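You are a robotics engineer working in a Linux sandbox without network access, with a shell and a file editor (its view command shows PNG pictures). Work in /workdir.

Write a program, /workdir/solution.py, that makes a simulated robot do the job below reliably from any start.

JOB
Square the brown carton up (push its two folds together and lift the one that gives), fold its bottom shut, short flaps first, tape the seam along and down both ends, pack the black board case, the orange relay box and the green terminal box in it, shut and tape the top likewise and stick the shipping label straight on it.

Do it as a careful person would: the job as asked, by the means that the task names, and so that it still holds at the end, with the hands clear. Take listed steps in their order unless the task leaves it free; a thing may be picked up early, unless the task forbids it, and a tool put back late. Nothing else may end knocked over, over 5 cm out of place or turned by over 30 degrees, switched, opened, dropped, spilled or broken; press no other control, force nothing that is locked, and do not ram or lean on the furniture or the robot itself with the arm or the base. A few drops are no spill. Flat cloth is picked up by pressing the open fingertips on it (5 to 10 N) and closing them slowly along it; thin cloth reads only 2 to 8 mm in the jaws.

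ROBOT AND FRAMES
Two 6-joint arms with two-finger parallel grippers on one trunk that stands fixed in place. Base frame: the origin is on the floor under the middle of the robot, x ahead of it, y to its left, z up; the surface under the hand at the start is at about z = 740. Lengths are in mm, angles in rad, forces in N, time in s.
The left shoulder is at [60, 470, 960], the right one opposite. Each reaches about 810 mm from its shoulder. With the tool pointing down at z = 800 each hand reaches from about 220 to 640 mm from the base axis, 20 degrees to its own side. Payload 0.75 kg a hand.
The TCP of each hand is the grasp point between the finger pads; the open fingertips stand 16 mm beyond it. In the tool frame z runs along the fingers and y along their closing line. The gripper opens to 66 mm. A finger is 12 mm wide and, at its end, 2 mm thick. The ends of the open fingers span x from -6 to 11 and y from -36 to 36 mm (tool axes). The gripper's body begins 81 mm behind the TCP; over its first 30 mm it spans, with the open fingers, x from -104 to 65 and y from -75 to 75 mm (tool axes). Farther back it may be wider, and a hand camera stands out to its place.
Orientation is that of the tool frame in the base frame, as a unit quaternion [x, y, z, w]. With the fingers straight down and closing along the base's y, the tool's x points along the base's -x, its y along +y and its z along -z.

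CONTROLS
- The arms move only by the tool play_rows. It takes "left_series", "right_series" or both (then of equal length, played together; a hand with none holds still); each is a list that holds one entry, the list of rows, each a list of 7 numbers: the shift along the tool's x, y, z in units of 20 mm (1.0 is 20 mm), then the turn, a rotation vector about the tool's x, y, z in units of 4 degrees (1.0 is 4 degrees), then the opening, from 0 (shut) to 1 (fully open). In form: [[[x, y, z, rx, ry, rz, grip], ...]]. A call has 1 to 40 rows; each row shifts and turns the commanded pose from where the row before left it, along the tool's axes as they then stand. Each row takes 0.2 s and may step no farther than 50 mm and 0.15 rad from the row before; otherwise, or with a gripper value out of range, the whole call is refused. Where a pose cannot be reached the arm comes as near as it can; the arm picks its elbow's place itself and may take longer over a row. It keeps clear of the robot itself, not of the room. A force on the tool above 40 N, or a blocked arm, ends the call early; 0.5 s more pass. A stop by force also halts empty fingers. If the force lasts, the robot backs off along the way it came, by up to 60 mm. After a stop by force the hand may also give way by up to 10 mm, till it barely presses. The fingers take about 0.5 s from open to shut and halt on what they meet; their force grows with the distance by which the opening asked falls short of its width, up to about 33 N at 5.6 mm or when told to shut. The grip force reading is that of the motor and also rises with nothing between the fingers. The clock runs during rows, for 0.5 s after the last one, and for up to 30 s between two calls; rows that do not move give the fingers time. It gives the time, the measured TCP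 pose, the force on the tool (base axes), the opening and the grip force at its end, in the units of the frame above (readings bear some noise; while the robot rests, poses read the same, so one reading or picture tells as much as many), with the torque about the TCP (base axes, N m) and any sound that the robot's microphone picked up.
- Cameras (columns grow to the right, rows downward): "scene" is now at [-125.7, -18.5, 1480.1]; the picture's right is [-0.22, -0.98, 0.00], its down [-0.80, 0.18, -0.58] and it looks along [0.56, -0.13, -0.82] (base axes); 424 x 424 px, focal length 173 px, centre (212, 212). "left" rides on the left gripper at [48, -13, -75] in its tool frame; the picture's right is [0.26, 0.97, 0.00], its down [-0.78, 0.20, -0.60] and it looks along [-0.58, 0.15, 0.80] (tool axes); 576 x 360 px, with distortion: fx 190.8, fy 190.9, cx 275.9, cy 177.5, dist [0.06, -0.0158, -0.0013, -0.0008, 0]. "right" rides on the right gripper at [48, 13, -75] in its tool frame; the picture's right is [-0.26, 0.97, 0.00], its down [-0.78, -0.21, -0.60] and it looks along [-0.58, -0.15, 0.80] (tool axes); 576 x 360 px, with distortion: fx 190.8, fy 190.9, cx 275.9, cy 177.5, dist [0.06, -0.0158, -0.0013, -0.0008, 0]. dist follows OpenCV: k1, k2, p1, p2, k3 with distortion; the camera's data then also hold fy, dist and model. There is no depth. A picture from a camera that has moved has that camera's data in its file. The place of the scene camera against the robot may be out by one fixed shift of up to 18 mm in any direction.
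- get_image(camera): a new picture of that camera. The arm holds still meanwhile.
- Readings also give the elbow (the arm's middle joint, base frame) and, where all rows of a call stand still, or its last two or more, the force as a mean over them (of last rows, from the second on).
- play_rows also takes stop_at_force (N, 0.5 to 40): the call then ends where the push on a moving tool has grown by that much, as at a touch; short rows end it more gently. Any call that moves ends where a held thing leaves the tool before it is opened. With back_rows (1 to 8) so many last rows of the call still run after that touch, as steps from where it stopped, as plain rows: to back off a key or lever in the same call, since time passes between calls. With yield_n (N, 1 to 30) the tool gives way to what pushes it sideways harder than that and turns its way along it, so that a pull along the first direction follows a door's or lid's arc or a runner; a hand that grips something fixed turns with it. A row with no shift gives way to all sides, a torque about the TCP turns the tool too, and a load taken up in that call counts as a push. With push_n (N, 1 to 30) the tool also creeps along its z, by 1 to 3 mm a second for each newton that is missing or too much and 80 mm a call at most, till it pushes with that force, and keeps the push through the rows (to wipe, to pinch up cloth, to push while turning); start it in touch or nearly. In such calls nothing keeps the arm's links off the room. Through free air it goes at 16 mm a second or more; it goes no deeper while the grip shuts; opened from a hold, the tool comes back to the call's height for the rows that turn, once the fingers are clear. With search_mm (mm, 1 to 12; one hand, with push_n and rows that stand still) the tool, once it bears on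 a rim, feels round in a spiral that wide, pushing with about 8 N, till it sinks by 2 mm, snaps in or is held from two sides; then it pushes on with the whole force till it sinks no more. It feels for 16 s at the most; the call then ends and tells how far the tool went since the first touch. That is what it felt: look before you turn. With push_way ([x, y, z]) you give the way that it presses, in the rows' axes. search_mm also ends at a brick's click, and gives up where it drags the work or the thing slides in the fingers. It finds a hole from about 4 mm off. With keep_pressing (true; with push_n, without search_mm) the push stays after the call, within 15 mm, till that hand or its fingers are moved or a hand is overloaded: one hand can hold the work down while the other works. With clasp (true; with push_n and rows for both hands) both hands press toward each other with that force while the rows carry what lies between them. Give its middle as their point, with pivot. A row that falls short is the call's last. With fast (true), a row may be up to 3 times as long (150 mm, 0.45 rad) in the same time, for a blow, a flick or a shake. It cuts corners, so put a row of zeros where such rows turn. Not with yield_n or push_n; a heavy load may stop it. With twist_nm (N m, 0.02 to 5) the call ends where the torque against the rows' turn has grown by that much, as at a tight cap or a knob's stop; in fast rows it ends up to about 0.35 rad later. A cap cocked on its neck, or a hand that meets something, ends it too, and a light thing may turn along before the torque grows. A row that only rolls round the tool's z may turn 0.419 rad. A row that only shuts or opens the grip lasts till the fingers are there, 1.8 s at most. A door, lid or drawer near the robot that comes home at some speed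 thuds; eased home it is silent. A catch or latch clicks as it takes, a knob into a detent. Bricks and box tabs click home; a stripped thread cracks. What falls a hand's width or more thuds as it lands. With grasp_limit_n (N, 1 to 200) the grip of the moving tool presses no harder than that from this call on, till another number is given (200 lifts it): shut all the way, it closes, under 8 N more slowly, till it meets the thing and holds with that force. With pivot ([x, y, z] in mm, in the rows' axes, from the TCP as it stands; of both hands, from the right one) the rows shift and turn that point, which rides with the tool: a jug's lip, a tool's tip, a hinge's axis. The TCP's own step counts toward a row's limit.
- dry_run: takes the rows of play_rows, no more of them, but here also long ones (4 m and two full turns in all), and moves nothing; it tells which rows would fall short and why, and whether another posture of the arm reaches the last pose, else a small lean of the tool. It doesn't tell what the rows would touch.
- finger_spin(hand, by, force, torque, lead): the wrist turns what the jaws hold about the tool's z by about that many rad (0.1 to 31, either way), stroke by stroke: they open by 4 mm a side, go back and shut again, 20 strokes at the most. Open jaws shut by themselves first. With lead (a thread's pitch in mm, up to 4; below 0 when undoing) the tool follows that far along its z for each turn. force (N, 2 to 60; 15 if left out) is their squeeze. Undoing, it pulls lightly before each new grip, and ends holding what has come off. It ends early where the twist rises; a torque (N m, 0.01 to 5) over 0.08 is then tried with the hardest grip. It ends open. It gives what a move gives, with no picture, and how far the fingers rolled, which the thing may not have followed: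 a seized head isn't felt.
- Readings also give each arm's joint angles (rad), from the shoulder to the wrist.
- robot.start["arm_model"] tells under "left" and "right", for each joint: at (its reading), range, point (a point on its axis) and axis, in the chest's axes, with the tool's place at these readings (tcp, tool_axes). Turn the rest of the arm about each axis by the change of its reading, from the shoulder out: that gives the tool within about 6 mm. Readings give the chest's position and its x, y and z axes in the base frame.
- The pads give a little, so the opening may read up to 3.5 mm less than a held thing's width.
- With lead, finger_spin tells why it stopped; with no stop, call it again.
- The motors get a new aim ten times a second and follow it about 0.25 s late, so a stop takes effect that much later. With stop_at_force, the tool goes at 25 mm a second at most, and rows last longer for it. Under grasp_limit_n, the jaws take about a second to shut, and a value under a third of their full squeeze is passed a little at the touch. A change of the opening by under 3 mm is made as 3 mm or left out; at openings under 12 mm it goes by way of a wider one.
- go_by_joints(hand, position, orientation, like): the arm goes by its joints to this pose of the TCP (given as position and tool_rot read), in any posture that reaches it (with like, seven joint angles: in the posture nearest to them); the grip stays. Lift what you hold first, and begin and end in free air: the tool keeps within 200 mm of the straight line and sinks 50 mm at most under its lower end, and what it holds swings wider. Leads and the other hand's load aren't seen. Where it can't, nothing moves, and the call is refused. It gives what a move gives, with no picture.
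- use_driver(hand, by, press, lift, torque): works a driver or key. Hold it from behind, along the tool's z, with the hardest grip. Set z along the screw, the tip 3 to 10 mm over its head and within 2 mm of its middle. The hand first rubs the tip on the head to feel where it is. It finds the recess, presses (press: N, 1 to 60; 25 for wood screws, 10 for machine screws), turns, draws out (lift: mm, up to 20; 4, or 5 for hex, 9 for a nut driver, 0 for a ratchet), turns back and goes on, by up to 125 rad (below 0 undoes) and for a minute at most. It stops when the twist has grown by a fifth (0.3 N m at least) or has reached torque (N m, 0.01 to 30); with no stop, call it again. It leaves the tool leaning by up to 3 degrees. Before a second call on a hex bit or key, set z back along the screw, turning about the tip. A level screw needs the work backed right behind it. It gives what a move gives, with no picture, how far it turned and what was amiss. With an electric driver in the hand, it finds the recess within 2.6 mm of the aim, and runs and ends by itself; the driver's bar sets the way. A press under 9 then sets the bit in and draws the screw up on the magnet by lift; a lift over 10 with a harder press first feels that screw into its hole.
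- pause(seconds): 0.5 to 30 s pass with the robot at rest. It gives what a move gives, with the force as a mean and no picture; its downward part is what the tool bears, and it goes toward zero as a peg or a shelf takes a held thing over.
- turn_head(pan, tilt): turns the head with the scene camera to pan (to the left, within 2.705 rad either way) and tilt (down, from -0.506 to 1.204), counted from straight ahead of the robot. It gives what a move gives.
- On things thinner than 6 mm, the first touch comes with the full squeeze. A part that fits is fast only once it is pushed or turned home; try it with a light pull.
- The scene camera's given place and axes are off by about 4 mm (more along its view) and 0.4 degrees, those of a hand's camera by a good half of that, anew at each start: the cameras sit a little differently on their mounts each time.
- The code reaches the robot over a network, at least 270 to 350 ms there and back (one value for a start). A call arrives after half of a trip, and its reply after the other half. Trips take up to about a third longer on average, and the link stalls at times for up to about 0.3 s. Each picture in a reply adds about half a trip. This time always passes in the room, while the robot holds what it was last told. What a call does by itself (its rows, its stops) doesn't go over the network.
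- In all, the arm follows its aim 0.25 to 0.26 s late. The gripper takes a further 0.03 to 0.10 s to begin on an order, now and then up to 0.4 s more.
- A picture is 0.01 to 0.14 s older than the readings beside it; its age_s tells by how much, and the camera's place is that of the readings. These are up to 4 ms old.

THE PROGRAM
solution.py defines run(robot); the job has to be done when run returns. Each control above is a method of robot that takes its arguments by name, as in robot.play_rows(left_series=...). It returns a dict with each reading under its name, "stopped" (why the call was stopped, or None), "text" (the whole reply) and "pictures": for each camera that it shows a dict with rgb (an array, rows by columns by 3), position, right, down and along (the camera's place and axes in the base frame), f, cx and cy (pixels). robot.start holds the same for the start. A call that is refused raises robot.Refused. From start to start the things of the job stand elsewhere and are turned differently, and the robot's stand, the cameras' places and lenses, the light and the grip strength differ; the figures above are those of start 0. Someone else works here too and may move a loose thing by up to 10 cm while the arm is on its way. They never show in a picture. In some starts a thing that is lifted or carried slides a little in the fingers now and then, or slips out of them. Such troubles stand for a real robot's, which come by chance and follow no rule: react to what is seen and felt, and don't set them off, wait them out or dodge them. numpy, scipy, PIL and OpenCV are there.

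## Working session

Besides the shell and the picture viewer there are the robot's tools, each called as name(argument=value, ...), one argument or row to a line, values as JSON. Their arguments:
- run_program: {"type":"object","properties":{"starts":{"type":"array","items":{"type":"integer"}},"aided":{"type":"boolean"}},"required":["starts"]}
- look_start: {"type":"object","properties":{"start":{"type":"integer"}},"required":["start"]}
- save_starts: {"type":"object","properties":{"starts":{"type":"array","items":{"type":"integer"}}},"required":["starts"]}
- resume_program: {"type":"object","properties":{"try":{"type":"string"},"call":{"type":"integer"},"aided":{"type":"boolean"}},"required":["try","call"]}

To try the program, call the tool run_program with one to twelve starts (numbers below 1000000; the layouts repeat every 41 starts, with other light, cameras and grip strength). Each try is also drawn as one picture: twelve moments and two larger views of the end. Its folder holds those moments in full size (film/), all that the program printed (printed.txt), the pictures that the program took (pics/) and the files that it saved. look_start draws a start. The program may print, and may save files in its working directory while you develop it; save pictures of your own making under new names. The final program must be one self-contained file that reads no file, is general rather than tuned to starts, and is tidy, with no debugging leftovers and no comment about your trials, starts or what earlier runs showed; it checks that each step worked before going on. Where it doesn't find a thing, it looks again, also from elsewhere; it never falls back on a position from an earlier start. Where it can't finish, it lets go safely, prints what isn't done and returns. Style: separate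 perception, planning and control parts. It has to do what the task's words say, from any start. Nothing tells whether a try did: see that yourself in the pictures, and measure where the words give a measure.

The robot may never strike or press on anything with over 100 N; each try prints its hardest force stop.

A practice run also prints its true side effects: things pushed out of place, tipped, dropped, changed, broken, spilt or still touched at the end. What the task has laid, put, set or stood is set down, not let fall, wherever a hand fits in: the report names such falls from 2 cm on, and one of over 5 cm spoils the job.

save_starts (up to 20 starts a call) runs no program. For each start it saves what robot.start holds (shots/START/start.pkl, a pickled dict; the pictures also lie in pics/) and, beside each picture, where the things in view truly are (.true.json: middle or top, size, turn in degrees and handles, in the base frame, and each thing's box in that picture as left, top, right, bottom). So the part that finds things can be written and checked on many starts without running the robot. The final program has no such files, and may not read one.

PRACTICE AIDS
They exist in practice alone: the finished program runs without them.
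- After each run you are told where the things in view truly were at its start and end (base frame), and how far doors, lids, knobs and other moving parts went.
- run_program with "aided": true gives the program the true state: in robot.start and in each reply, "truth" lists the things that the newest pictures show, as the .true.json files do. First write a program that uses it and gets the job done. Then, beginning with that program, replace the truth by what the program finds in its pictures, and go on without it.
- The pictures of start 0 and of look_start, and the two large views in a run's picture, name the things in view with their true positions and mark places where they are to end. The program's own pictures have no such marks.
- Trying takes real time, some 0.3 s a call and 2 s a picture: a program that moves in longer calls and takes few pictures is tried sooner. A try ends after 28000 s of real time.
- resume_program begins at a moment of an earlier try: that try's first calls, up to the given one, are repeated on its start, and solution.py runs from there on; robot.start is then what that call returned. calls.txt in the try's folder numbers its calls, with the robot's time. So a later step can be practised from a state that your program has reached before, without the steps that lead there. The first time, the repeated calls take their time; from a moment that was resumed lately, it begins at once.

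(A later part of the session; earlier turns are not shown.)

```bash
cd /workdir && cat src/control.py && cat tr && cat v/aud
```

```text
# ---------------------------------------------------------------- control: the soft arms
SAG = np.radians(vec(0, 0.15, 0.125, 0.42, 0.1, 0))         # rad a joint gives per N m of the arm's weight
DRAG = np.radians(vec(0.09, 0.15, 0.35, 0.18, 0.2, 0.22))   # rad a joint trails its aim, by friction
LOAD_DRAG = np.radians(vec(0, 0.088, 0, 0, 0, 0))           # and that much more per N m
GIVE = np.radians(vec(0.75, 0.22, 0.14, 0.55, 0.3, 0))      # rad a joint gives per N m of a push


class Arm:
    """One arm: where it truly is, and what must be commanded to bring it to a true pose."""

    def __init__(self, hand, reading):
        self.hand = hand
        self.zero = np.zeros(6)        # the true joint angles less the read ones
        self.trim = np.zeros(6)        # the learnt rest of the tracking error
        self.read(reading)
        self.opening = min(OPEN, self.gap)
        self.stand()

    def read(self, reading):
        self.q_read = np.delete(np.array(reading[self.hand + "_joint angles"], float), 2)
        self.gap = reading[self.hand + "_finger_gap"]

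    def stand(self):
        """Take the place where the arm stands for its goal; what the robot aims at is then only roughly known."""
        self.goal, self.push = self.q, NO_PUSH
        self.heading = np.zeros(6)     # the way each joint last went
        self.aim, self.exact = tool_pose(self.hand, self.q_read), False

    def calibrate(self, zero):
        self.goal, self.zero = self.goal + zero - self.zero, zero

    @property
    def q(self):
        return self.q_read + self.zero

    @property
    def pose(self):
        return tool_pose(self.hand, self.q)

    @property
    def target(self):
        return tool_pose(self.hand, self.goal)

    def holds(self, width):
        return max(width / 3, width - 5) < self.gap < width + 5

    def command(self, q, push):
        """Take q as the next goal, pushing with that force there, and give the pose to command for it."""
        self.heading = np.clip(self.heading + (q - self.goal) / np.radians(0.15), -1, 1)
        self.goal, self.push = q, push
        torques = weight_torques(self.hand, q)
        lead = (DRAG + LOAD_DRAG * np.abs(torques)) * self.heading - SAG * torques - self.trim
        lead += GIVE * joint_torques(self.hand, q, [(5, self.target @ (12 * Z), push)])
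        return tool_pose(self.hand, q - self.zero + lead)

    def learn(self):
        """Take the present miss into the trim, so that the next command makes it good."""
        miss = self.q - self.goal
        large = np.abs(miss) > np.radians(0.07)
        self.trim = np.clip(self.trim + miss * large, -0.06, 0.06)
        self.heading = np.where(large, -np.sign(miss), self.heading)


class Rig:
    """Both arms and the cameras."""

    def __init__(self, robot):
        self.robot = robot
        self.arms = {hand: Arm(hand, robot.start) for hand in HANDS}
        self.mounts = dict.fromkeys(HANDS + ("scene",), Pose())     # a camera's true pose in the frame given for it
        self.gains = dict.fromkeys(self.mounts, np.ones(3))         # what undoes a camera's colour cast
        self.heard = ""

    def call(self, name, **arguments):
        try:
            reply = getattr(self.robot, name)(**arguments)
        except self.robot.Refused as refusal:
            raise Trouble(f"{name} was refused: {refusal}") from None
        self.heard += str(reply.get("heard", ""))
        if "left_position" in reply:
            for arm in self.arms.values():
                arm.read(reply)
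        if reply.get("stopped") or "short by" in reply["text"]:
            for hand, arm in self.arms.items():
                if hand + "_series" in arguments or arguments.get("hand") == hand:
                    arm.stand()
            raise Trouble(f"a move ended early: {reply.get('stopped') or 'it was out of reach'}")
        return reply

    def look(self, camera):
        picture = self.call("get_image", camera=camera)["pictures"][camera]
        return View(picture, self.mounts[camera], self.arms.get(camera), self.gains[camera])

    def play(self, paths, rest=0):
        """Run equally long lists of (joint angles, opening, push), easing into the end, and rest for some rows."""
        aims = [[(self.arms[hand].command(q, push), opening) for q, opening, push in path] for hand, path in paths.items()]
        arms, steps, rows = [self.arms[hand] for hand in paths], list(zip(*aims)), {hand: [] for hand in paths}
        for step in steps:
            size = np.max([vec(*arm.aim.gap(pose)) / (48, 8.2) for arm, (pose, _) in zip(arms, step)])
            shares = [1 / left for left in range(int(size) + 1, 0, -1)]
            if step is steps[-1]:
                shares[-1:] = [0.55, 0.67] * int(size > 0.03) + [1] * (1 + rest)
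            for arm, (pose, opening) in zip(arms, step):
                for share in shares:
                    via = arm.aim.toward(pose, share)
                    shift = arm.aim.inv() @ via
                    rows[arm.hand].append(np.r_[shift.p / 20, np.degrees(rotvec(shift.R)) / 4, opening / OPEN].round(9).tolist())
                    arm.aim, arm.opening = via, opening
        for first in range(0, len(rows[arms[0].hand]), 40):
            self.call("play_rows", **{hand + "_series": [series[first:first + 40]] for hand, series in rows.items()})

    def move(self, left=None, right=None, pace=20, turn=5, rest=0, settle=0, holds=None, within=np.inf):
        """Go in straight lines through waypoints, at most pace mm and turn degrees a row.

        A waypoint is a pose, an opening, a force to push with, or a tuple of these. Then the hands may settle;
        they have to end within so many mm of their goals; and holds is the width of what the right hand, or else
        the left one, has to have in its fingers."""
        ways, paths = {}, {}
        for arm, way in zip(self.arms.values(), (left, right)):
            if way is not None:
                now = (arm.target, arm.opening, arm.push)
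                ways[arm.hand], paths[arm.hand] = [now] + waypoints(way, *now), [(arm.goal,)]
        for i in range(max(map(len, ways.values())) - 1):
            legs = {hand: (way[min(i, len(way) - 1)], way[min(i + 1, len(way) - 1)]) for hand, way in ways.items()}
            count = 1 + int(np.max([vec(*a[0].gap(b[0]), np.linalg.norm(b[2] - a[2])) / (pace, turn, 3)
                                    for a, b in legs.values()]) - 1e-3)
            for hand, ((start, _, before), (end, opening, push)) in legs.items():
                for share in np.arange(1, count + 1) / count:
                    q = solve_arm(hand, start.toward(end, share), paths[hand][-1][0])
                    if joint_room(q) < 0:
                        raise Trouble(f"the {hand} arm cannot reach {end.p.round()}")
                    paths[hand].append((q, opening, before + share * (push - before)))
        self.play({hand: path[1:] for hand, path in paths.items()}, rest)
        if settle:
            self.settle(*ways, height=settle)
        for arm in map(self.arms.get, ways):
            if arm.pose.gap(arm.target)[0] > within:
                raise Trouble(f"the {arm.hand} hand is held up")
        holder = self.arms[list(ways)[-1]]
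        if holds and not holder.holds(holds):
            raise Trouble(f"the {holder.hand} fingers read {holder.gap:.0f} mm instead of {holds:.0f} mm")

    def settle(self, *hands, height=1.5):
        """Make good what the soft joints fall short of the goal; only in free air."""
        for _ in range(3):
            off = [arm for arm in map(self.arms.get, hands)
                   if (vec(*arm.pose.gap(arm.target), abs(arm.pose.p[2] - arm.target.p[2])) > (1.5, 0.75, height)).any()]
            for arm in off:
                arm.learn()
            if off:
                self.play({arm.hand: [(arm.goal, arm.opening, arm.push)] for arm in off})

    def swing(self, hand, way, rest=0):
        """Go by the joints through a list of joint angles; rows cannot pass a straight wrist."""
        arm = self.arms[hand]
        arm.trim = np.zeros(6)
        self.play({hand: [(q, arm.opening, NO_PUSH) for a, b in zip([arm.goal] + way, way)
                          for q in np.linspace(a, b, int(np.abs((b - a) * JOINT_PACE).max()) + 2)[1:]]}, rest)

    def jump(self, hand, q):
        """Go to nearby joint angles by the robot's own way; after that, its aim is known exactly."""
        arm = self.arms[hand]
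        moved = copy.copy(arm)
        aim = moved.command(q, NO_PUSH)
        self.call("go_by_joints", hand=hand, position=aim.p.tolist(), orientation=Rotation.from_matrix(aim.R).as_quat().tolist(),
                  like=np.insert(q - arm.zero, 2, 0).tolist())
        arm.goal, arm.heading, arm.push, arm.aim, arm.exact = q, moved.heading, NO_PUSH, aim, True
#!/usr/bin/env python3
"""tr RUN: troubles of each start, compactly"""
import sys,glob,re,itertools
for d in sorted(glob.glob('/workdir/runs/%03d_*'%int(sys.argv[1])),key=lambda d:int(d.split('start')[1])):
    try: L=open(d+'/log.txt').read().split('\n')
    except FileNotFoundError: L=open(glob.glob(d+'/**/log.txt',recursive=True)[0]).read().split('\n')
    step=n='?'; o=[]; at=''
    for l in L:
        if m:=re.match(r'@(\d+)',l): step=m[1]
        if m:=re.match(r'!?[#*](\d+)',l): n=m[1]
        if l.startswith('! at'): at=' < '.join(x.split(':')[0] for x in l[5:].split(' < ') if x.split(':')[0] not in('move','play','perform','run','swing','travel'))[:28]
        if l.startswith('! Trouble'): o.append((step,n,l[11:].replace('a move ended early: ','')[:52]+(' ['+at+']' if at else ''))); at=''
        if 'Traceback' in l: o.append((step,n,'CRASH'))
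    done=any('packed, taped' in l for l in L)
    print(d.split('start')[1],'OK' if done else 'FAIL',L[-2].split(',')[1].strip() if len(L)>1 and ',' in L[-2] else '','; '.join('@%s#%s %s'%(k[0],','.join(x[1] for x in g),k[1]) for k,g in itertools.groupby(o,lambda x:(x[0],x[2]))))
#!/bin/bash
cd /workdir; n=$#; h=$(( (n+1)/2 ))
(timeout 560 python3 v/audit.py ${@:1:$h} > /tmp/a1.txt 2>&1 & [ $n -gt 1 ] && timeout 560 python3 v/audit.py ${@:$((h+1))} > /tmp/a2.txt 2>&1; wait)
cat /tmp/a1.txt /tmp/a2.txt | sed -E 's/ [bog]:L\(3[2-6][05] -[35][05] (155|-25)\)//g; s/G\([^)]*\)(s|[0-9]+)/G\1/g; s/ (Gs )?G12//g; s/ Gs \|/ |/' | cut -c1-260
```

```bash
cd /workdir && ./lg 68_3 336 350 2>/dev/null | grep -v "auto pic" | cut -c1-260; echo; ./lg 68_3 515 548 2>/dev/null | grep -v "auto pic" | cut -c1-220
```

```text
06:37:46
== 068_start3
#336 R(394 -326 850) e(-0 -0 1)0
#337 L(309 -62 849) e(0 1 -1)1 R(391 -313 851) e(2 -2 1)0
#338 L(306 -64 848) e(-3 -1 -2)1 F(-7 14 4) R(391 -313 851) e(2 -2 1)0 F(10 -10 -7)
#339 L(306 -64 864) e(-3 -1 -1)0 F(0 -1 -10) R(391 -312 865) e(1 -1 1)0 F(11 -8 -8) |carton (272 -208 880) y-71 t90
#340 L(316 -91 887) e(-2 1 -1)0 F(-7 19 5) R(401 -339 888) e(1 -0 0)0 F(-4 -8 4) |carton (292 -232 844) y-70 t45
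#341 L(321 -110 833) e(-0 0 -1)0 F(-6 16 6) R(402 -356 833) e(-1 -1 0)1 F(-5 -7 4) |carton (342 -236 755) y-71 t2
#342 L(316 -112 855) e(-0 -0 0)0 F(1 1 -9) R(399 -358 855) e(1 -1 0)1 F(13 -10 -8) |carton (396 -219 785) y-73 t45
#343 L(310 -113 831) e(2 1 13)12 F(-6 16 5) R(390 -359 820) e(1 1 2)1 F(7 -9 1) |carton (418 -210 792) y-73 t78
!#344 L(309 -114 831) e(1 1 27)11 R(390 -360 813) e(1 0 9)0 left hand out of reach, approached as far as the arm can: row 2 (row 2: the arm would meet the robot's body; short by 3.0 mm and 0.0 rad)
! at play:1821 < move:1844 < perform:2019 < turn_over:2455
! Trouble: a move ended early: it was out of reach
#348 R(407 -400 827) e(-2 15 -1)3 |carton (425 -211 790) y-73 t90
#349 L(289 -66 860) e(-0 -8 15)2
#350 R(325 -487 1267) e(1 9 -1)3

06:37:46
== 068_start3
#515 L(406 -100 874) e(-1 2 -6)1 F(-8 14 4) R(448 -193 908) e(-0 1 1)0 F(3 -2 8) g2.5 LT=68
#516 L(408 -105 854) e(2 -3 8)1 F(1 -0 13) R(448 -193 908) e(0 1 1)0 F(-1 1 4) g2.5 LT=90
#517 L(407 -104 857) e(-0 0 1)0 F(1 -1 -5) LT=86
#518 L(406 -105 858) e(-1 -1 2)1 F(6 -6 -0) g3.2 LT=83
#519 R(448 -194 904) e(0 0 -2)0 FT=-2
#520 R(463 -224 944) e(-2 2 2)0
#521 scene
*521 carton up (354 -190 -71) a91 (-35 0 -1 92) err(1 -3 -1 0) a89 f0.64 s0.45 f0.64
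#522 R(463 -224 945) e(-1 2 3)0
#523 R(419 -328 900) e(1 -1 1)0
#524 R(419 -327 900) e(1 -0 1)1
#525 L(405 -105 859) e(-2 -1 3)0 F(-2 5 -1) g2.5 R(395 -278 898) e(1 -1 0)0 F(11 -4 -1) RT=28 |orange (351 -258 765) y17 t1
#526 L(401 -107 859) e(-7 -3 3)1 F(-4 6 -1) g2.5 R(376 -261 883) e(5 -4 3)1 F(12 -1 2) |black (320 -122 760) y14 t0 |carton (415 -165 791) y-76 t90 RT=53 |green (311 -195 759) y-165 t0 |orange (338 -2
#527 L(400 -108 858) e(-7 -3 3)1 F(1 -3 -0) g2.5 R(367 -259 847) e(0 -0 0)0 F(2 0 7) RT=98
#528 L(391 -112 855) e(-5 -4 2)1 F(-1 2 12) g3.0 FT=33 LT=87
#529 R(387 -318 911) e(-2 1 0)0 RT=83
#530 scene
*530 carton up (354 -190 -71) a90 (-35 90 38 92) err(12 -4 -0 5) a89 NO f0.54 s0.37 f0.27
#531 R(325 -499 1267) e(1 -2 -1)1
#532 scene
*532 carton up (354 -190 -71) a90 (-35 90 38 92) err(12 -4 -0 5) a89 NO f0.54 s0.36 f0.22
#533 R(324 -499 1269) e(0 -2 1)0
#534 R(408 -103 996) e(-1 -1 1)0
#535 right
*535 carton up (354 -190 -71) a90 (-35 90 38 92) err(12 -4 -0 5) a89 NO f0.48 s0.17 f0.03
#536 R(408 -103 995) e(-1 -1 -0)0
#537 R(420 -366 976) e(2 0 2)0
#538 right
*538 carton up (354 -190 -71) a90 (-35 90 38 92) err(12 -4 -0 5) a89 NO f0.32 s0.13 f0.00
#539 R(419 -366 976) e(1 -0 2)0
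#540 R(420 -567 977) e(2 -0 3)1
#541 right
*541 carton up (354 -190 -71) a90 (-35 90 38 92) err(12 -4 -0 5) a89 NO f0.00 s0.02 f0.00
#542 R(326 -498 1268) e(2 -1 1)0
! at find:2116 < find_carton:2148 < folded:2362 < shut:2370
! Trouble: the carton is not to be seen
#543 R(287 -494 1314) e(2 -1 0)0
#544 L(397 -108 852) e(0 0 -0)0 FT=17 LT=98 RT=77
#545 L(357 -74 883) e(-2 -1 -2)0 |carton (391 -123 810) y-63 t98 LT=87 |green (301 -173 764) y-152 t8 |orange (340 -229 771) y27 t8
#546 R(325 -496 1269) e(1 0 1)0
#547 L(324 496 1268) e(0 -1 0)1 |carton (429 -104 790) y-73 t90 |green (327 -139 759) y-162 t0 |orange (357 -201 764) y17 t0
@11 fold its top shut (#547, 1315 s, cpu 66)
#548 scene |black (333 -65 760) y17 t0
*548 carton up (358 -130 -73) a91 (-36 45 5 45) f0.11 s0.38 f0.74
```

```bash
cd /workdir && cat src/plan.py src/body.py
```

```text
# ---------------------------------------------------------------- planning: room for the arms
FURNITURE = [block((200, -1500, 600), (1100, 600, BENCH)), block((-200, -640, 770), (180, 640, 835))]      # bench, robot's stand
PARK = vec(-0.1, -0.55, 1.5, 0, 1.5, 0)        # a posture that leaves the bench in the scene camera's view
JOINT_PACE = vec(16, 16, 14, 9, 9, 8)          # rows per rad
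WRISTS = vec(0, 0, 0, 0, 1, 0), vec(0, 0, 0, np.pi, -1, np.pi)     # bent the usual way, and the other way


class Trouble(Exception):
    """Something did not work."""


def choose(options, merit, enough):
    """The first option whose merit is enough, else the one with the most; and that merit.

    The merit may yield several terms, of which the least counts."""
    best, most = None, -np.inf
    for option in options:
        terms, least = merit(option), np.inf
        for term in terms if isinstance(terms, types.GeneratorType) else [terms]:
            least = min(least, term)
            if least <= most:
                break
        else:
            best, most = option, least
        if most >= enough:
            break
    return best, most


def distances(points, blocks):
    """How far each point is from each block; below zero inside it."""
    R, p, half = (np.array(part) for part in zip(*((pose.R, pose.p, half) for pose, half in blocks)))
    beyond = np.abs((points[None] - p[:, None]) @ R) - half[:, None]
    return np.linalg.norm(np.maximum(beyond, 0), axis=2) + np.minimum(beyond.max(2), 0)


def clearances(hand, q, skin, blocks):
    """How far each block is from the forearm and from the skin, which are points in the tool frame."""
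    elbow, wrist, tool = arm_chain(hand, q)
    points = np.vstack([tool @ skin, np.linspace(elbow, wrist, 7)])
    return (distances(points, blocks) - np.r_[np.zeros(len(skin)), np.full(7, 38.0)]).min(1)


def between(a, b, mm, degrees):
    """Poses from just after a up to b, no farther apart than that."""
    count = int(np.max(vec(*a.gap(b)) / (mm, degrees))) + 1
    return [a.toward(b, k / count) for k in range(1, count + 1)]


def posture(hand, pose, wrist=WRISTS[0]):
    """The joint angles for a pose with the wrist bent that way, or None."""
    q = solve_arm(hand, pose, wrist)
    if q is not None:
        if q[4] * wrist[4] < 0:
            q[3:] = q[3] + np.pi, -q[4], q[5] + np.pi
        q[[3, 5]] = wrap(q[[3, 5]], 2 * np.pi)
    return q


def ease(q):
    """How far (rad) a posture is from the joints' ends, from a straight wrist and from meeting the robot's body."""
    if q is None:
        return -1.0
    wrist = _ry(q[1]) @ vec(ELBOW_OFFSET + FOREARM * np.sin(q[2]), 0, UPPER_ARM + FOREARM * np.cos(q[2]))
    return min(joint_room(q), abs(q[4]) - 0.1, (np.hypot(wrist[0], max(0, wrist[2] - 60)) - 135) / 200)


def follow(hand, poses, bent=0):
    """Joint angles along a list of poses, and their least ease.

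    The wrist is bent as the sign of bent says if that is possible, else the usual way if that will do."""
    fine = [pose for a, b in zip(poses, poses[1:]) for pose in between(a, b, 40, 8)]

    def path(wrist):
        qs = [posture(hand, poses[0], wrist)]
        for pose in fine:
            if ease(qs[-1]) > 0:
                qs.append(solve_arm(hand, pose, qs[-1]))
        return qs

    usual, other = ((qs, min(map(ease, qs))) for qs in map(path, WRISTS))
    kept = usual if bent > 0 else other
    if bent and kept[1] > 0.05:
        return kept
    return other if usual[1] < min(0.15, other[1] - 0.02) else usual


def hub(q):
    """A posture high above the bench, with the wrist bent a little the same way as in q."""
    return vec(-0.1, -0.4, 1.9, 0, 0.4 * np.sign(q[4]), 0)


def find_route(hand, start, end, skin, blocks, margin=25.0):
    """Joint angles to go through from start to end, clear of the blocks; nearer only close to either end."""
    near = [(clearances(hand, q, skin, blocks) - 3, tool_pose(hand, q).p) for q in (start, end)]
    random = np.random.default_rng(1)

    def clear(a, b):
        for q in random.permutation(np.linspace(a, b, int(np.abs((b - a) * JOINT_PACE).max() * 1.5) + 2)):
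            need = np.minimum(*(least + 0.1 * np.linalg.norm(tool_pose(hand, q).p - p) for least, p in near))
            if (clearances(hand, q, skin, blocks) < np.minimum(need, margin)).any():
                return False
        return True

    def nearby(q, spread):
        for _ in range(30):
            pose = tool_pose(hand, q + random.normal(size=6) * random.uniform(0, spread)).backed(random.uniform(0, 100))
            via = solve_arm(hand, pose.shifted(random.uniform(0, 200) * Z), q)
            if ease(via) > 0.15 and via[4] * end[4] > 0:
                return via
        return q

    def length(way):
        return np.linalg.norm(np.diff([start] + way, axis=0) * JOINT_PACE, axis=1).sum()

    if clear(start, end):
        return [end]
    ways = [[nearby(start + random.uniform() * (end - start), 0.3), end] for _ in range(80)]
    ways += [[nearby(start, 0.2), nearby(end, 0.2), end] for _ in range(250)]
    ways += [[nearby(start, 0.1), hub(end), nearby(end, 0.1), end] for _ in range(60)]
    for way in sorted(ways, key=length):
        if all(clear(a, b) for a, b in zip([start] + way, way)):
            return way
    raise Trouble(f"there is no clear way for the {hand} arm")


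def in_sight(hand, tool, points, opening=OPEN):
    """Which points a hand's camera sees past its own fingers."""
    camera = tool @ CAMERA[hand]
    c = camera.inv() @ points
    framed = (np.abs(c[:, 0]) < 1.2 * c[:, 2]) & (np.abs(c[:, 1]) < 0.8 * c[:, 2])
    return framed & ~rays_hit(finger_blocks(tool, opening), camera.p, points, 1)


def viewpoint(hand, start, points, eye, blocks):
    """A posture, clear of the blocks, whose camera shows the points from near that eye; None if there is none."""
    random, best = np.random.default_rng(3), (np.inf, None)
    for spread in np.linspace(0, 110, 1500):
        offset = random.normal(size=3) * spread
        sight = unit(points.mean(0) - eye - offset) + random.normal(size=3) * 0.25
        tool = Pose(eye + offset, axes(sight, x=random.normal(size=3))) @ CAMERA[hand].inv()
        q = posture(hand, tool)
        cost = np.linalg.norm(offset) + 2 * np.abs((q - start) * JOINT_PACE).max() if ease(q) > 0.15 else np.inf
        if cost < best[0]:
            cost += 400 * (1 - in_sight(hand, tool, points).mean())
            if cost < best[0] and clearances(hand, q, hand_points(OPEN), blocks).min() > 30:
                best = (cost, q)
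    return best[1]


def calibration_postures(hand, flat, blocks, count=8):
    """A tour of postures from which the flat carton tells most about the joints' zeros and the camera's mount."""
    base = resting(*flat.place) @ Pose(WIDTH / 2 * X)
    rim = base @ np.vstack([lattice((-185, 185, 7), (-124, 124, 2), (8, 8, 1)), lattice((-185, 185, 2), (-80, 80, 4), (8, 8, 1))])
    across = np.array([base.R[:, 1]] * 14 + [base.R[:, 0]] * 8)
    random, options = np.random.default_rng(2), []

    def information(q, seen):
        def pixels(x, points):
            camera = tool_pose(hand, q + x[:6] * ZERO_SPREAD) @ CAMERA[hand] @ small_pose(x[6:] * MOUNT_SPREAD)
            c = camera.inv() @ points[seen]
            return 190 * c[:, :2] / c[:, 2:]

        at = pixels(np.zeros(12), rim)
        normal = pixels(np.zeros(12), rim + across) - at
        normal /= np.linalg.norm(normal, axis=1)[:, None]
        slopes = np.array([((pixels(1e-3 * e, rim) - at) * normal).sum(1) for e in np.eye(12)]) / 1e-3
        return slopes @ slopes.T

    for _ in range(8000):
        eye = base.p + random.uniform((-220, -300, 170), (150, 420, 380))
        sight = base.p + random.normal(size=3) * vec(50, 50, 0) - eye
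        tool = Pose(eye, axes(sight, x=random.normal(size=3))) @ CAMERA[hand].inv()
        q = posture(hand, tool)
        if len(options) < 150 and ease(q) > 0.25 and abs(q[3]) < 2 and abs(q[5]) < 2.5:
            seen = in_sight(hand, tool, rim)
            if seen.sum() >= 13 and clearances(hand, q, hand_points(OPEN), blocks).min() > 50:
                options.append((q, information(q, seen)))
    if len(options) < count:
        raise Trouble(f"the {hand} hand cannot look at the carton")
    known, chosen, tour = np.eye(12), [], [PARK]
    for _ in range(count):
        q, gain = options.pop(int(np.argmax([np.linalg.slogdet(known + gain)[1] for _, gain in options])))
        known, chosen = known + gain, chosen + [q]
    while chosen:
        tour.append(chosen.pop(int(np.argmin([np.abs((q - tour[-1]) * JOINT_PACE).max() for q in chosen]))))
    return tour[1:]


def waypoints(way, pose=None, opening=None, push=None):
    """A hand's part of a stage, spelt out as (pose, opening, push); what a waypoint leaves out stays as it was."""
    spelt = []
    for point in [] if way is None else way if isinstance(way, list) else [way]:
        for item in point if isinstance(point, tuple) else (point,):
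            if isinstance(item, Pose):
                pose = item
            elif np.ndim(item):
                push = item
            else:
                opening = float(np.clip(item, 0, OPEN))
        spelt.append((pose, opening, push))
    return spelt


def course(plan, hand):
    """The poses that a plan takes a hand through, each with its opening."""
    spelt = [(None, OPEN, None)]
    for stage in plan:
        spelt += waypoints(stage.get(hand), *spelt[-1])
    return [(pose, opening) for pose, opening, _ in spelt if pose is not None]


def follow_plan(hand, plan, bent=0):
    return follow(hand, [pose for pose, _ in course(plan, hand)], bent)


def ease_of(plan):
    return min(follow_plan(hand, plan)[1] for hand in HANDS if course(plan, hand))


def sweep(plan, load=np.zeros((0, 3))):
    """The points that the hands pass in a plan, with a load in the right one."""
    cloud = []
    for hand in HANDS:
        way = course(plan, hand)
        for (a, _), (b, opening) in zip(way[:1] + way, way):
            skin = np.vstack([hand_points(opening)] + [load] * (hand == "right"))
            cloud += [pose @ skin for pose in between(a, b, 30, 12)]
    return np.vstack(cloud)
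# ---------------------------------------------------------------- models: the robot's body
OPEN = 66.0                                    # the gripper's widest opening
FINGER_POINTS = np.vstack([lattice((-back, fore, 2), (0, thick, 2), (z, z, 1)) for z, back, fore, thick in
                           ((16, 4, 8, 2), (-4, 11, 15, 8), (-24, 18, 22, 14), (-45, 25, 30, 20), (-68, 25, 28, 24))])
PALM_POINTS = np.vstack([lattice((-20, 20, 2), (-75, 75, 7), (-81, -105, 2)),        # the fingers' rail
                         lattice((45, 68, 2), (-28, 28, 3), (-72, -95, 2)),          # the camera
                         lattice((-104, -40, 3), (-25, 25, 2), (-90, -150, 3)),      # the bracket behind
                         lattice((-32, 32, 2), (-32, 32, 2), (-130, -220, 4))])      # the wrist
HAND_BLOCKS = [block((-20, -75, -105), (68, 75, -78)), block((-104, -32, -225), (32, 32, -90))]
CAMERA = {hand: Pose((48, 13 * s, -75), axes(vec(-0.58, -0.15 * s, 0.8), x=vec(-0.26 * s, 0.97, 0)))
          for hand, s in SENSE.items()}


def hand_points(opening):
    """Points on the hand's skin, in the tool frame."""
    finger = FINGER_POINTS + opening / 2 * Y
    return np.vstack([PALM_POINTS, finger, finger * vec(1, -1, 1)])


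def finger_blocks(tool, opening):
    return [(tool @ Pose((2, side * (opening / 2 + thick / 2), z)), vec(wide, thick / 2 + 1, long)) for side in (-1, 1)
            for z, long, wide, thick in ((6, 11, 12, 8), (-17, 12, 19, 16), (-55, 26, 27, 28))]


def arm_blocks(hand, q, opening):
    """Blocks that hold a whole arm."""
    elbow, wrist, tool = arm_chain(hand, q)
    blocks = finger_blocks(tool, opening) + [(tool @ pose, half) for pose, half in HAND_BLOCKS]
    for a, b in ((SHOULDER[hand], elbow), (elbow, wrist)):
        blocks.append((Pose((a + b) / 2, axes(b - a, x=vec(0.6, 0.7, 0.1))), vec(38, 38, np.linalg.norm(b - a) / 2 + 20)))
    return blocks
```

```bash
cd /workdir && cat v/lib.py v/show.py src/see.py | cut -c1-200
```

```text
import sys; sys.path.insert(0,'/workdir/v')
from truth import truth
import pickle,glob,time,types
for _f in open('/workdir/src/ORDER').read().split()+['dev']: exec(compile(open('/workdir/src/%s.py'%_f).read(),_f,'exec'))
def save(im,n='/workdir/v/a.png'): cv2.imwrite(n,im[:,:,::-1])
def start(s): return pickle.load(open(f'/workdir/shots/{s}/start.pkl','rb'))
def overlay(v,painted,k=1.5,reach=4,spacing=6.):
    k=k*(3 if v.camera=='scene' else 1); im=cv2.resize(v.rgb.clip(0,255).astype(np.uint8),None,fx=k,fy=k,interpolation=cv2.INTER_CUBIC); px=lambda u:tuple(int(round(x)) for x in (u+.5)*k-.5)
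    pts=[]
    for paint in painted:
        o=Outline(painted,paint,v.pose.p,v.hidden,spacing)
        if not len(o.points): continue
        pts.append(o.points)
        for u in v.project(o.points[(o.points-v.pose.p)@v.pose.R[:,2]>10]): cv2.circle(im,px(u),1,(255,0,0),-1)
        if len(PAINTS[paint])>1:
            uv,_,f,_=find_edges(v,v.pose,o,reach)
            for u in uv[f]: cv2.circle(im,px(u),1,(0,255,0),-1)
    if v.camera=='scene':
        k0=k/3; W,H=int(576*k0),int(360*k0); c=px(v.project(np.vstack(pts).mean(0))) if pts else (W,H); x=int(np.clip(c[0]-W//2,0,im.shape[1]-W)); y=int(np.clip(c[1]-H//2,0,im.shape[0]-H)); im=im[y:y+
    return np.ascontiguousarray(im)
def tile(ims,cols,name='/workdir/v/a.png'):
    H=min(i.shape[0] for i in ims); W=min(i.shape[1] for i in ims); ims=[i[:H,:W] for i in ims]
    while len(ims)%cols: ims.append(0*ims[0])
    save(np.vstack([np.hstack(ims[i:i+cols]) for i in range(0,len(ims),cols)]),name)
def looks(run,names=None,calls=None):
    """for each recorded look: (n, name, job as it was before, args, kwargs, truth); the job's robot replays the pictures"""
    pics={}
    for r in records(run):
        if r[0]=='start': start0=r[2]
        if r[0]=='call' and r[2]=='get_image': pics[r[1]]=r[2:]; pics.pop(r[1]-45,None)
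        if r[0]=='eye' and (names is None or r[2] in names) and (calls is None or r[1] in calls):
            _,n,name,n0,args,before,after,view=r; a,k=loads(args); tap=Tap(None,start0,pics,n0-view); job=Job(tap); restore(job,before)
            if view: a[0]=job.rig.look(a[0])
            job.after=loads(after)[2]
            yield n,name,job,a,k,{t['name']:t for t in (pics[n][2].get('truth') or [])} if n in pics else {}
__all__=[k for k in list(globals()) if not k.startswith('__')]
"""show.py RUN cols scale calls... [o]  (o: overlay what the world held after the look); a:b ranges; cameras by s/l/r suffix"""
import sys; sys.path.insert(0,'/workdir/v')
from lib import *
run,cols,sc=sys.argv[1],int(sys.argv[2]),float(sys.argv[3]); a=sys.argv[4:]; over='o' in a; zoom=[float(x[1:]) for x in a if x[0]=='z']; at=[vec(*map(float,x[1:].split(','))) for x in a if x[0]=='@']
a=[x for x in a if x[0] not in 'oz@']
def want(n,cam):
    for x in a:
        c=x[-1] if x[-1] in 'slr' else None; x=x.rstrip('slr')
        if (c is None or c==cam[0]) and (int(x.split(':')[0] or 0)<=n<=int(x.split(':')[1] or 9999) if ':' in x else int(x)==n): return True
pics={}; after={}
for r in records(run):
    if r[0]=='start': start0=r[2]
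    if r[0]=='call' and r[2]=='get_image' and want(r[1],r[3]['camera']): pics[r[1]]=(r[3]['camera'],r[4]['pictures'][r[3]['camera']])
    if r[0]=='eye':
        for n in range(r[3],r[1]+1):
            if n in pics and (n>r[3] or r[7]): after[n]=r[6]
W,H=int(576*sc),int(360*sc); ims=[]
for n,(cam,p) in pics.items():
    im=p['rgb']; M=np.array([[sc,0,(sc-1)/2],[0,sc,(sc-1)/2]]); v=View(p); focus=at[0] if at else vec(420,-150,800)
    if n in after:
        job=Job(types.SimpleNamespace(start=start0)); restore(job,after[n]); v=View(p,job.rig.mounts[cam],job.rig.arms.get(cam))
    if cam=='scene' or zoom:
        u=v.project(focus[None])[0]; k=W/(p['f']*(1000 if cam=='scene' and not zoom else zoom[0])/np.linalg.norm(focus-v.pose.p)); M=np.array([[k,0,W/2-k*u[0]],[0,k,H/2-k*u[1]]])
    if cam!='scene' and p['down'][2]>-.3: M=-M; M[:,2]+=(W,H)
    im=cv2.warpAffine(im,M,(W,H),flags=cv2.INTER_CUBIC)
    if over and n in after:
        Wd=job.world; models=[s.painted(pose) for s,pose in Wd.places.items()]+[s.painted(job.rig.arms[h].pose@g.inv()) for h,(s,g) in Wd.loads.items()]+([Wd.carton.painted()] if Wd.carton else [])
        for m in models:
            for paint in m:
                o=Outline(m,paint,v.pose.p,[],8.); P=o.points[(o.points-v.pose.p)@v.pose.R[:,2]>10]
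                for u in v.project(P)@M[:,:2].T+M[:,2]: cv2.circle(im,tuple(map(int,u.round())),1,(255,0,0),-1)
    cv2.putText(im,'#%d %s'%(n,cam[0]),(4,14),0,.5,(255,255,0),1,cv2.LINE_AA); ims.append(im)
tile(ims,min(cols,len(ims))); print(list(pics))
# ---------------------------------------------------------------- perception: the things on the bench
ZERO_SPREAD = np.radians(vec(2, 2, 2, 4, 3, 3))
MOUNT_SPREAD = vec(2.3, 2.3, 4, 0.25, 0.25, 0.25)
HEAD_SPREAD = vec(11, 11, 12, 0.4, 0.4, 0.4)
WHOLE_BENCH = vec(485, -180), vec(235, 570)    # its middle and half its size
BENCH_PARTS = [(vec(485, y), vec(235, 150)) for y in (240, -40, -320, -600)]
NEARBY = vec(130, 130)


def small_pose(x):
    return Pose(x[:3], from_rotvec(np.radians(x[3:])))


def agreement(counts, least=20):
    """The share of an outline that the views bear out."""
    agree, in_view = counts.sum(0)
    return agree / max(in_view, least)


def calibrate(views, carton):
    """From views of the flat carton: each camera's joint zeros and mount, the carton, and how well each view agrees."""
    def parts(p):
        return {"left": (p[3:9], small_pose(p[9:15])), "right": (p[15:21], small_pose(p[21:27])), "scene": (None, small_pose(p[27:]))}

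    def cameras(p):
        found = parts(p)
        return [view.calibrated(*found[view.camera]) for view in views]

    spread = np.r_[15, 15, 3, ZERO_SPREAD, MOUNT_SPREAD, ZERO_SPREAD, MOUNT_SPREAD, HEAD_SPREAD]
    p, counts = fit_outline(views, lambda p: carton.but(place=p[:3]).painted(), np.r_[carton.place, np.zeros(30)], spread,
                            (36, 28, 20, 14, 10, 6, 4, 3), cameras)
    for view, pose in zip(views, cameras(p)):
        view.pose = pose
    return parts(p), carton.but(place=p[:3]), counts[:, 0] / np.maximum(counts[:, 1], 30)


def white_balance(views, flat):
    """The gains with which one camera shows the bench round the flat carton in its known colour."""
    ring = np.vstack([lattice((-130, 280, 20), (-155, 155, 2), (0, 0, 1)), lattice((-140, 290, 2), (-130, 130, 14), (0, 0, 1))])
    rgb, seen = (np.concatenate(part) for part in zip(*(view.colours(resting(*flat.place) @ ring) for view in views)))
    return PAINTS["bench"][0] / np.median(rgb[seen & (rgb[:, 2] > rgb[:, 0])], axis=0)


def other_way_round(flat):
    return flat.but(place=np.r_[(resting(*flat.place) @ (WIDTH * X))[:2], wrap(flat.place[2] + 180)])


def slot_darkness(views, flat):
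    """How much darker than the card the views are where the flat carton's slots ought to be."""
    slot = lattice((WIDTH - LENGTH / 2, 0, 1), (60, 115, 12), (12, 0, 1))
    slots, ratios = np.vstack([slot, slot * vec(1, -1, 1)]), [1.0]
    for view in views:
        rgb, seen = zip(*(view.colours(resting(*flat.place) @ (slots + offset * X)) for offset in (-16, 16, -3, -1, 1, 3)))
        value = np.mean(rgb, axis=2)
        ratios += list((value[2:].min(0) / (value[:2].min(0) + 1))[seen[0] & seen[1]])
    return 1 - np.median(ratios)


def search_carton(view, carton, middle, spread, turns):
    place, likeness = search(view, lambda *p: carton.but(place=p).painted(), carton.pose.p[2], middle, spread, turns)
    return carton.but(place=place), likeness


def fit_carton(views, carton, give=5.0):
    """The carton as the views show it near where it is thought to be, its corner within give degrees; and their agreement."""
    def changed(p):
        return carton.but(place=p[:3], angle=p[3], upper=tuple(p[4:]))

    flaps = np.where((np.array(carton.upper) > 80) | (carton.stance == LYING), 0.1, 6)
    p, counts = fit_outline(views, lambda p: changed(p).painted(), np.r_[carton.place, carton.angle, carton.upper],
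                            np.r_[12, 12, 4, give, flaps], (30, 20, 12, 7, 4, 3))
    return changed(p), agreement(counts, 60)


def search_thing(view, shape, middle, spread):
    place, likeness = search(view, lambda *p: shape.painted(resting(*p)), BENCH + 0.8 * shape.size[2], middle, spread,
                             np.arange(0, shape.period, 12.0))
    return resting(*place), likeness


def fit_thing(views, shape, pose):
    """A thing that lies level, as the views show it near that pose; and their agreement. Their height may be a little out."""
    p, counts = fit_outline(views, lambda p: shape.painted(pose @ Pose(p[:3], rot(Z, p[3]))), np.zeros(4), vec(3, 3, 2, 3),
                            (20, 14, 9, 6, 4, 3), spacing=4.0)
    return pose @ Pose((*p[:2], 0), rot(Z, p[3])), agreement(counts)


def fit_gun_grip(views, tool, grip):
    """The tool's pose on the gun that it holds; the gun mostly pivots about the closing line. And the views' agreement."""
    last = grip.inv() @ GUN_GRIP
    guess = np.r_[last.p, np.degrees(rotvec(last.R))] * vec(1, 0, 1, 0, 1, 0)
    p, counts = fit_outline(views, lambda p: GUN.painted(tool @ small_pose(p) @ GUN_GRIP.inv()), guess, vec(5, 1, 4, 2, 7, 1),
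                            (24, 16, 10, 6, 4, 3), spacing=4.0)
    return GUN_GRIP @ small_pose(p).inv(), agreement(counts)


def share_of(view, points, paint):
    """The share of those points in sight that show a paint; NaN if few are in sight."""
    rgb, seen = view.colours(points, 12 if paint == "black" else 35)
    red, green, blue = rgb[seen].T
    shows = {"tape": blue < 0.36 * red, "lit tape": (blue < 0.3 * red) & (red > 125),
             "lit card": (blue > 0.42 * red) & (blue < 0.7 * red) & (red > 115), "print": (blue > 0.75 * red) & (red > 80),
             "orange": green < 0.6 * red, "green": green > 1.3 * red, "black": (blue > 0.7 * red) & (red < 70)}[paint]
    return shows.mean() if seen.sum() > len(points) / 4 else np.nan


def tape_spots(carton):
    """Points that the tape has to cover: on the seam, on the left end and on the right end."""
    down = lattice((LENGTH / 2 + BOARD, 0, 1), (-8, 8, 3), (-42, -14, 6))
    return [carton.top @ points for points in (lattice((-100, 100, 21), (-8, 8, 3), (0, 0, 1)), down * vec(-1, 1, 1), down)]


def label_spots(share):
    """Points on that share of a label's length and width."""
    return LABEL.size * share * lattice((-0.5, 0.5, 9), (-0.5, 0.5, 7), (0, 0, 1))


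class BenchMap:
    """The bench top as a view shows it round the things on it, given as points, and the leaflet that stands at its back."""
    LOW, HIGH, CELL = vec(100, -1000), vec(900, 550), 5.0

    def __init__(self, view, things):
        rgb, places = view.from_above(BENCH, self.LOW, self.HIGH, self.CELL)
        value = rgb.sum(2) + 1
        tint = (rgb[..., 2] - rgb[..., 0]) / value
        covered = rays_hit([(pose, half + 14) for pose, half in view.hidden], view.pose.p, places.reshape(-1, 3)).reshape(tint.shape)
        x, y = places[..., 0], places[..., 1]
        middle = ~covered & (np.abs(x - 450) < 130) & (np.abs(y + 250) < 420) & (tint > 0.03)
        bare = (np.abs(tint - np.median(tint[middle])) < 0.042) & (value > 0.5 * np.median(value[middle]))
        other = cv2.morphologyEx(np.uint8(~bare & ~covered), cv2.MORPH_OPEN, np.ones((9, 15))) > 0
        back = other & (x > 520) & (y > -480) & (y < 60)
        foot = x[back].min() if back.any() else self.HIGH[0]
        side = y[back & (x < foot + 70)].max() if back.any() else 0
        self.leaflet = Pose((foot, side - 230, BENCH), rot(Y, 27)) @ Pose((100, 0, 120)), vec(100, 230, 180)
        _, patches = cv2.connectedComponents(cv2.morphologyEx(np.uint8(bare & ~covered), cv2.MORPH_OPEN, np.ones((5, 5))))
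        top = places[np.isin(patches, patches[middle & (patches > 0)])]
        self.near, self.left = np.percentile(top[:, 0], 0.5) - 5, max(top[:, 1].max() + 5, things[:, 1].max() - 10)

    def free(self, points):
        """How far each point lies within the bench's near and left edges."""
        return np.minimum(points[:, 0] - self.near, self.left - points[:, 1])


class World:
    """What is known of the bench: the carton, the things that rest on it and the things in the hands."""

    def __init__(self):
        self.carton, self.map = None, None
        self.places = {}                       # a shape's pose
        self.loads = {}                        # for a hand: a shape and the tool's pose on it

    def blocks(self, *without):
        blocks = [] if self.carton is None or Carton in without else self.carton.blocks()
        return blocks + [item for shape, pose in self.places.items() if shape not in without for item in placed(pose, shape.hull)]

    def box(self, name):
        """The shape in which a box lies on the bench; None if it is not known to lie there."""
        return next((box for box in BOXES[name] if box in self.places), None)

    def load(self, hand, tool, *without):
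        """The blocks of what a hand holds when its tool is there."""
        shape, grip = self.loads.get(hand, (None, None))
        return [] if shape is None or shape in without else placed(tool @ grip.inv(), shape.hull)
```

```bash
cd /workdir && python3 v/show.py 068_start3 3 0.9 521 530 532 535 538 o z600 @350,-190,840 2>&1 | tail -2; cat src/dev.py | head -120 | cut -c1-220
```

```text
[521, 530, 532, 535, 538]
# ---------------------------------------------------------------- dev only
import pickle, glob, os, io, time, traceback, builtins
np.set_printoptions(precision=1,suppress=True,linewidth=200)
SHAPES={s.name:s for s in (FEEDER,GUN,LABEL)}|{n+'+'*i:s for n,ss in BOXES.items() for i,s in enumerate(ss)}
TRUE_NAME={GUN:'blue tape gun'}
class _P(pickle.Pickler):
    def persistent_id(s,o):
        if isinstance(o,Shape): return ('shape',[k for k,s in SHAPES.items() if s is o][0])
        if isinstance(o,type) and o.__name__ in ('Pose','Carton','Arm','BenchMap','Layout','World'): return ('class',o.__name__)
class _U(pickle.Unpickler):
    def persistent_load(s,k): return SHAPES[k[1]] if k[0]=='shape' else globals()[k[1]]
def dumps(o): f=io.BytesIO(); _P(f,4).dump(o); return f.getvalue()
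def loads(b): return _U(io.BytesIO(b)).load()
def snapshot(job,full=True):
    rest={k:v for k,v in job.__dict__.items() if k not in ('rig','eyes','hands','world','left','right') and not callable(v) and (full or k!='layout')}
    return dumps(({h:a.__dict__ for h,a in job.rig.arms.items()},(job.rig.mounts,job.rig.gains),job.world,rest))
def restore(job,b):
    arms,m,world,rest=loads(b)
    if isinstance(m,dict): job.rig.mounts=m
    else: job.rig.mounts,job.rig.gains=m
    for h in HANDS: job.rig.arms[h].__dict__.update(arms[h])
    job.world.__dict__.update(world.__dict__); job.__dict__.update(rest)
    if job.layout: job.layout.world=job.world
def run_dir(run):
    ds=glob.glob('/workdir/runs/*'); num=lambda d:int(os.path.basename(d).split('_')[0])
    if '_' in run and not run.startswith('_'): a,b=run.split('_'); return [d for d in ds if num(d)==int(a) and d.endswith('_start'+b.replace('start',''))][0]
    if run.startswith('_'): ds=[d for d in ds if d.endswith('_start'+run[1:])]
    elif run!='last': ds=[d for d in ds if num(d)==int(run)]
    return max(ds,key=num)
def records(run,upto=10**9):
    """all records of a run, with those of the runs it was resumed from"""
    f=open(run_dir(run)+'/calls.pkl','rb')
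    try:
        while 1:
            r=pickle.load(f)
            if r[0]=='parent': yield from records(r[2],min(upto,r[1]))
            elif r[1]>upto: return
            else: yield r
    except (EOFError,pickle.UnpicklingError): pass
LOG=None
SNAP=lambda n,job:False
def log(*a): builtins.print(*a,file=LOG,flush=True)
I_=lambda v:'('+' '.join('%.0f'%x for x in v)+')'
class Tap:
    def __init__(s,robot,start,old={},n=0):
        s.robot,s.start,s.old,s.n=robot,start,old,n; s.Refused=robot.Refused if robot else RuntimeError
        s.out=open('calls.pkl','wb') if robot else open(os.devnull,'wb'); s.warned=False; s.reply=None
    def put(s,*r): pickle.dump(r,s.out); s.out.flush()
    def snap(s,cams=('scene','left','right')):
        if s.robot is None or s.n+1 in s.old: return
        for c in cams: r=s.robot.get_image(camera=c); s.n+=1; s.put('call',s.n,'get_image',dict(camera=c,auto=True),r)
        log('!#%d auto pictures'%s.n)
    def __getattr__(s,name):
        def f(**kw):
            s.reply=None
            while s.n+1 in s.old and s.old[s.n+1][1].get('auto'): s.n+=1; s.put('call',s.n,*s.old[s.n])
            s.live=s.n+1 not in s.old
            if s.n+1 in s.old:
                n0,k0,r=s.old.pop(s.n+1) if s.robot else s.old[s.n+1]
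                if n0!=name or k0.get('camera')!=kw.get('camera'): raise SystemExit('replay: call %d is %s, was %s'%(s.n+1,name,n0))
                for k in kw:
                    if not s.warned and k.endswith('series') and (k not in k0 or np.shape(kw[k])!=np.shape(k0[k]) or np.abs(np.array(kw[k])-k0[k]).max()>.02): log('! replay differs from call',s.n+1); s.warned=True
                kw=k0
            elif s.robot is None: raise SystemExit('end of record')
            else: r=getattr(s.robot,name)(**kw)
            s.n+=1; s.put('call',s.n,name,kw,r); s.reply=r
            return r
        return f
def true_carton(T,seen):
    A=[];B=[]
    for n,v in (('front bottom flap',-X),('front top flap',X),('back bottom flap',X),('back top flap',-X),('left wall',-Y),('back wall',-Y)):
        n='brown carton '+n
        if n in seen: A.append(v); B.append(T[n]['axis'])
    if 'brown carton' not in seen or len(A)<2 or np.linalg.matrix_rank(A)<2: return None
    R=Rotation.align_vectors(B,A)[0].as_matrix(); th=T['brown carton left wall']['now']; F=Pose(vec(*T['brown carton']['centre'])+1.6*R[:,2],R)
    return F,Pose(F@vec(75*np.cos(np.radians(th)),0,75*np.sin(np.radians(th))),R),th
def instrument(job,tap):
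    rig,eyes,W=job.rig,job.eyes,job.world; T={}; said={}; S=dict(seen=set(),t=0)
    def state():
        o=''
        for n in sorted(S['seen']):
            t=T[n]
            if 'now' in t and n not in('brown carton back wall','brown carton right wall') and abs(t['now']-said.get(n,0))>(1.5 if 'wall' in n else 3): said[n]=t['now']; o+=' '+''.join(w[0] for w in n.split()[2:-1]).uppe
            if 'now' not in t and 'centre' in t and 'yaw' in t:
                v=np.r_[t['centre'],t['yaw'],t.get('tilt',0)]
                if np.abs(v-said.get(n,0)).max()>2.5 and not (n=='blue tape gun' and 'right' in W.loads): o+=' |%s %s y%d t%s'%(n.split()[-1 if n[:2] in('br','sh','la') or 'gun' in n else 0],I_(t['centre']),t['yaw'],t.ge
        return o
    call0=rig.call
    def call(name,**kw):
        targets={h:a.target for h,a in rig.arms.items()}
        try: return call0(name,**kw)
        finally:
            r=tap.reply
            if r:
                for t in r.get('truth') or []: T[t['name']]=t
                S['seen']={t['name'] for t in r.get('truth') or []}; S['t']=r.get('time_s',S['t'])
                extra=[l for l in r['text'].split('\n') if not l.startswith(('time_s','left_','right_','chest','head','left joints','right joints','stops so far','stopped in'))] if name!='get_image' else []
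                o='#%d'%tap.n+(' '+kw['camera'] if name=='get_image' else ' J' if name!='play_rows' else '')
                for h,a in rig.arms.items():
                    if h+'_series' in kw or kw.get('hand')==h:
                        m=a.pose; o+=' %s%s e%s%.0f'%(h[0].upper(),I_(m.p),I_(m.p-targets[h].p),m.gap(targets[h])[1])+(' F%s'%I_(r[h+'_wrist_force']) if a.push.any() or r['stopped'] else '')+(' g%.1f'%a.gap if a.gap>a.op
                log(('!' if extra or r['stopped'] else '')+o+state(),*[e[:160] for e in extra],(r['stopped'] or '')[:70])
                if name=='play_rows' and (r['stopped'] or len(next(iter(kw.values()))[0])<40 and any(h+'_series' in kw and a.pose.gap(targets[h])[0]>20 for h,a in rig.arms.items())) or SNAP(tap.n,job): tap.snap()
    rig.call=call
    def told(name,args,r):
        if name in('carton','flat_carton','calibrate'):
            c=W.carton; o='' if c is None else '%s %s a%.0f %s'%({LYING:'ly',BOTTOM_UP:'bu',UPRIGHT:'up'}[c.stance],I_(c.place),c.angle,I_(c.upper)); t=true_carton(T,S['seen'])
            if t and c: F,B,th=t; o+=' err%s a%.0f'%(I_(np.r_[(c.pose.p-B.p),wrap(c.place[2]-place_of(B)[2])]),th)
            if name=='calibrate': o+=' '+' '.join(I_(10*np.degrees(a.zero)) for a in rig.arms.values())+I_(rig.mounts['scene'].p)
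            return o
        if name in('thing','closely'):
            shs=[a for a in args if isinstance(a,Shape)]; sh=([s for s in shs if s in W.places]+shs)[0]; p=W.places.get(sh); n=TRUE_NAME.get(sh,sh.name); o=sh.name.split()[0]+(str(BOXES[sh.name].index(sh) or '') if isins
            if p: o+=I_(place_of(p))
            if p and n in S['seen']: d=place_of(p)-vec(*T[n]['centre'][:2],T[n]['yaw']+90*(sh is FEEDER)); d[2]=wrap(d[2],sh.period); o+=' err'+I_(d)
            return o
        if name=='gun_grip': d=r.inv()@GUN_GRIP; return I_(d.p)+I_(np.degrees(rotvec(d.R)))
        if name=='bench': return 'near %.0f left %.0f leaflet %s'%(W.map.near,W.map.left,I_(W.map.leaflet[0].p))
        return ' '.join(a for a in args if isinstance(a,str))
    scores=[]
    def scored(name):
```

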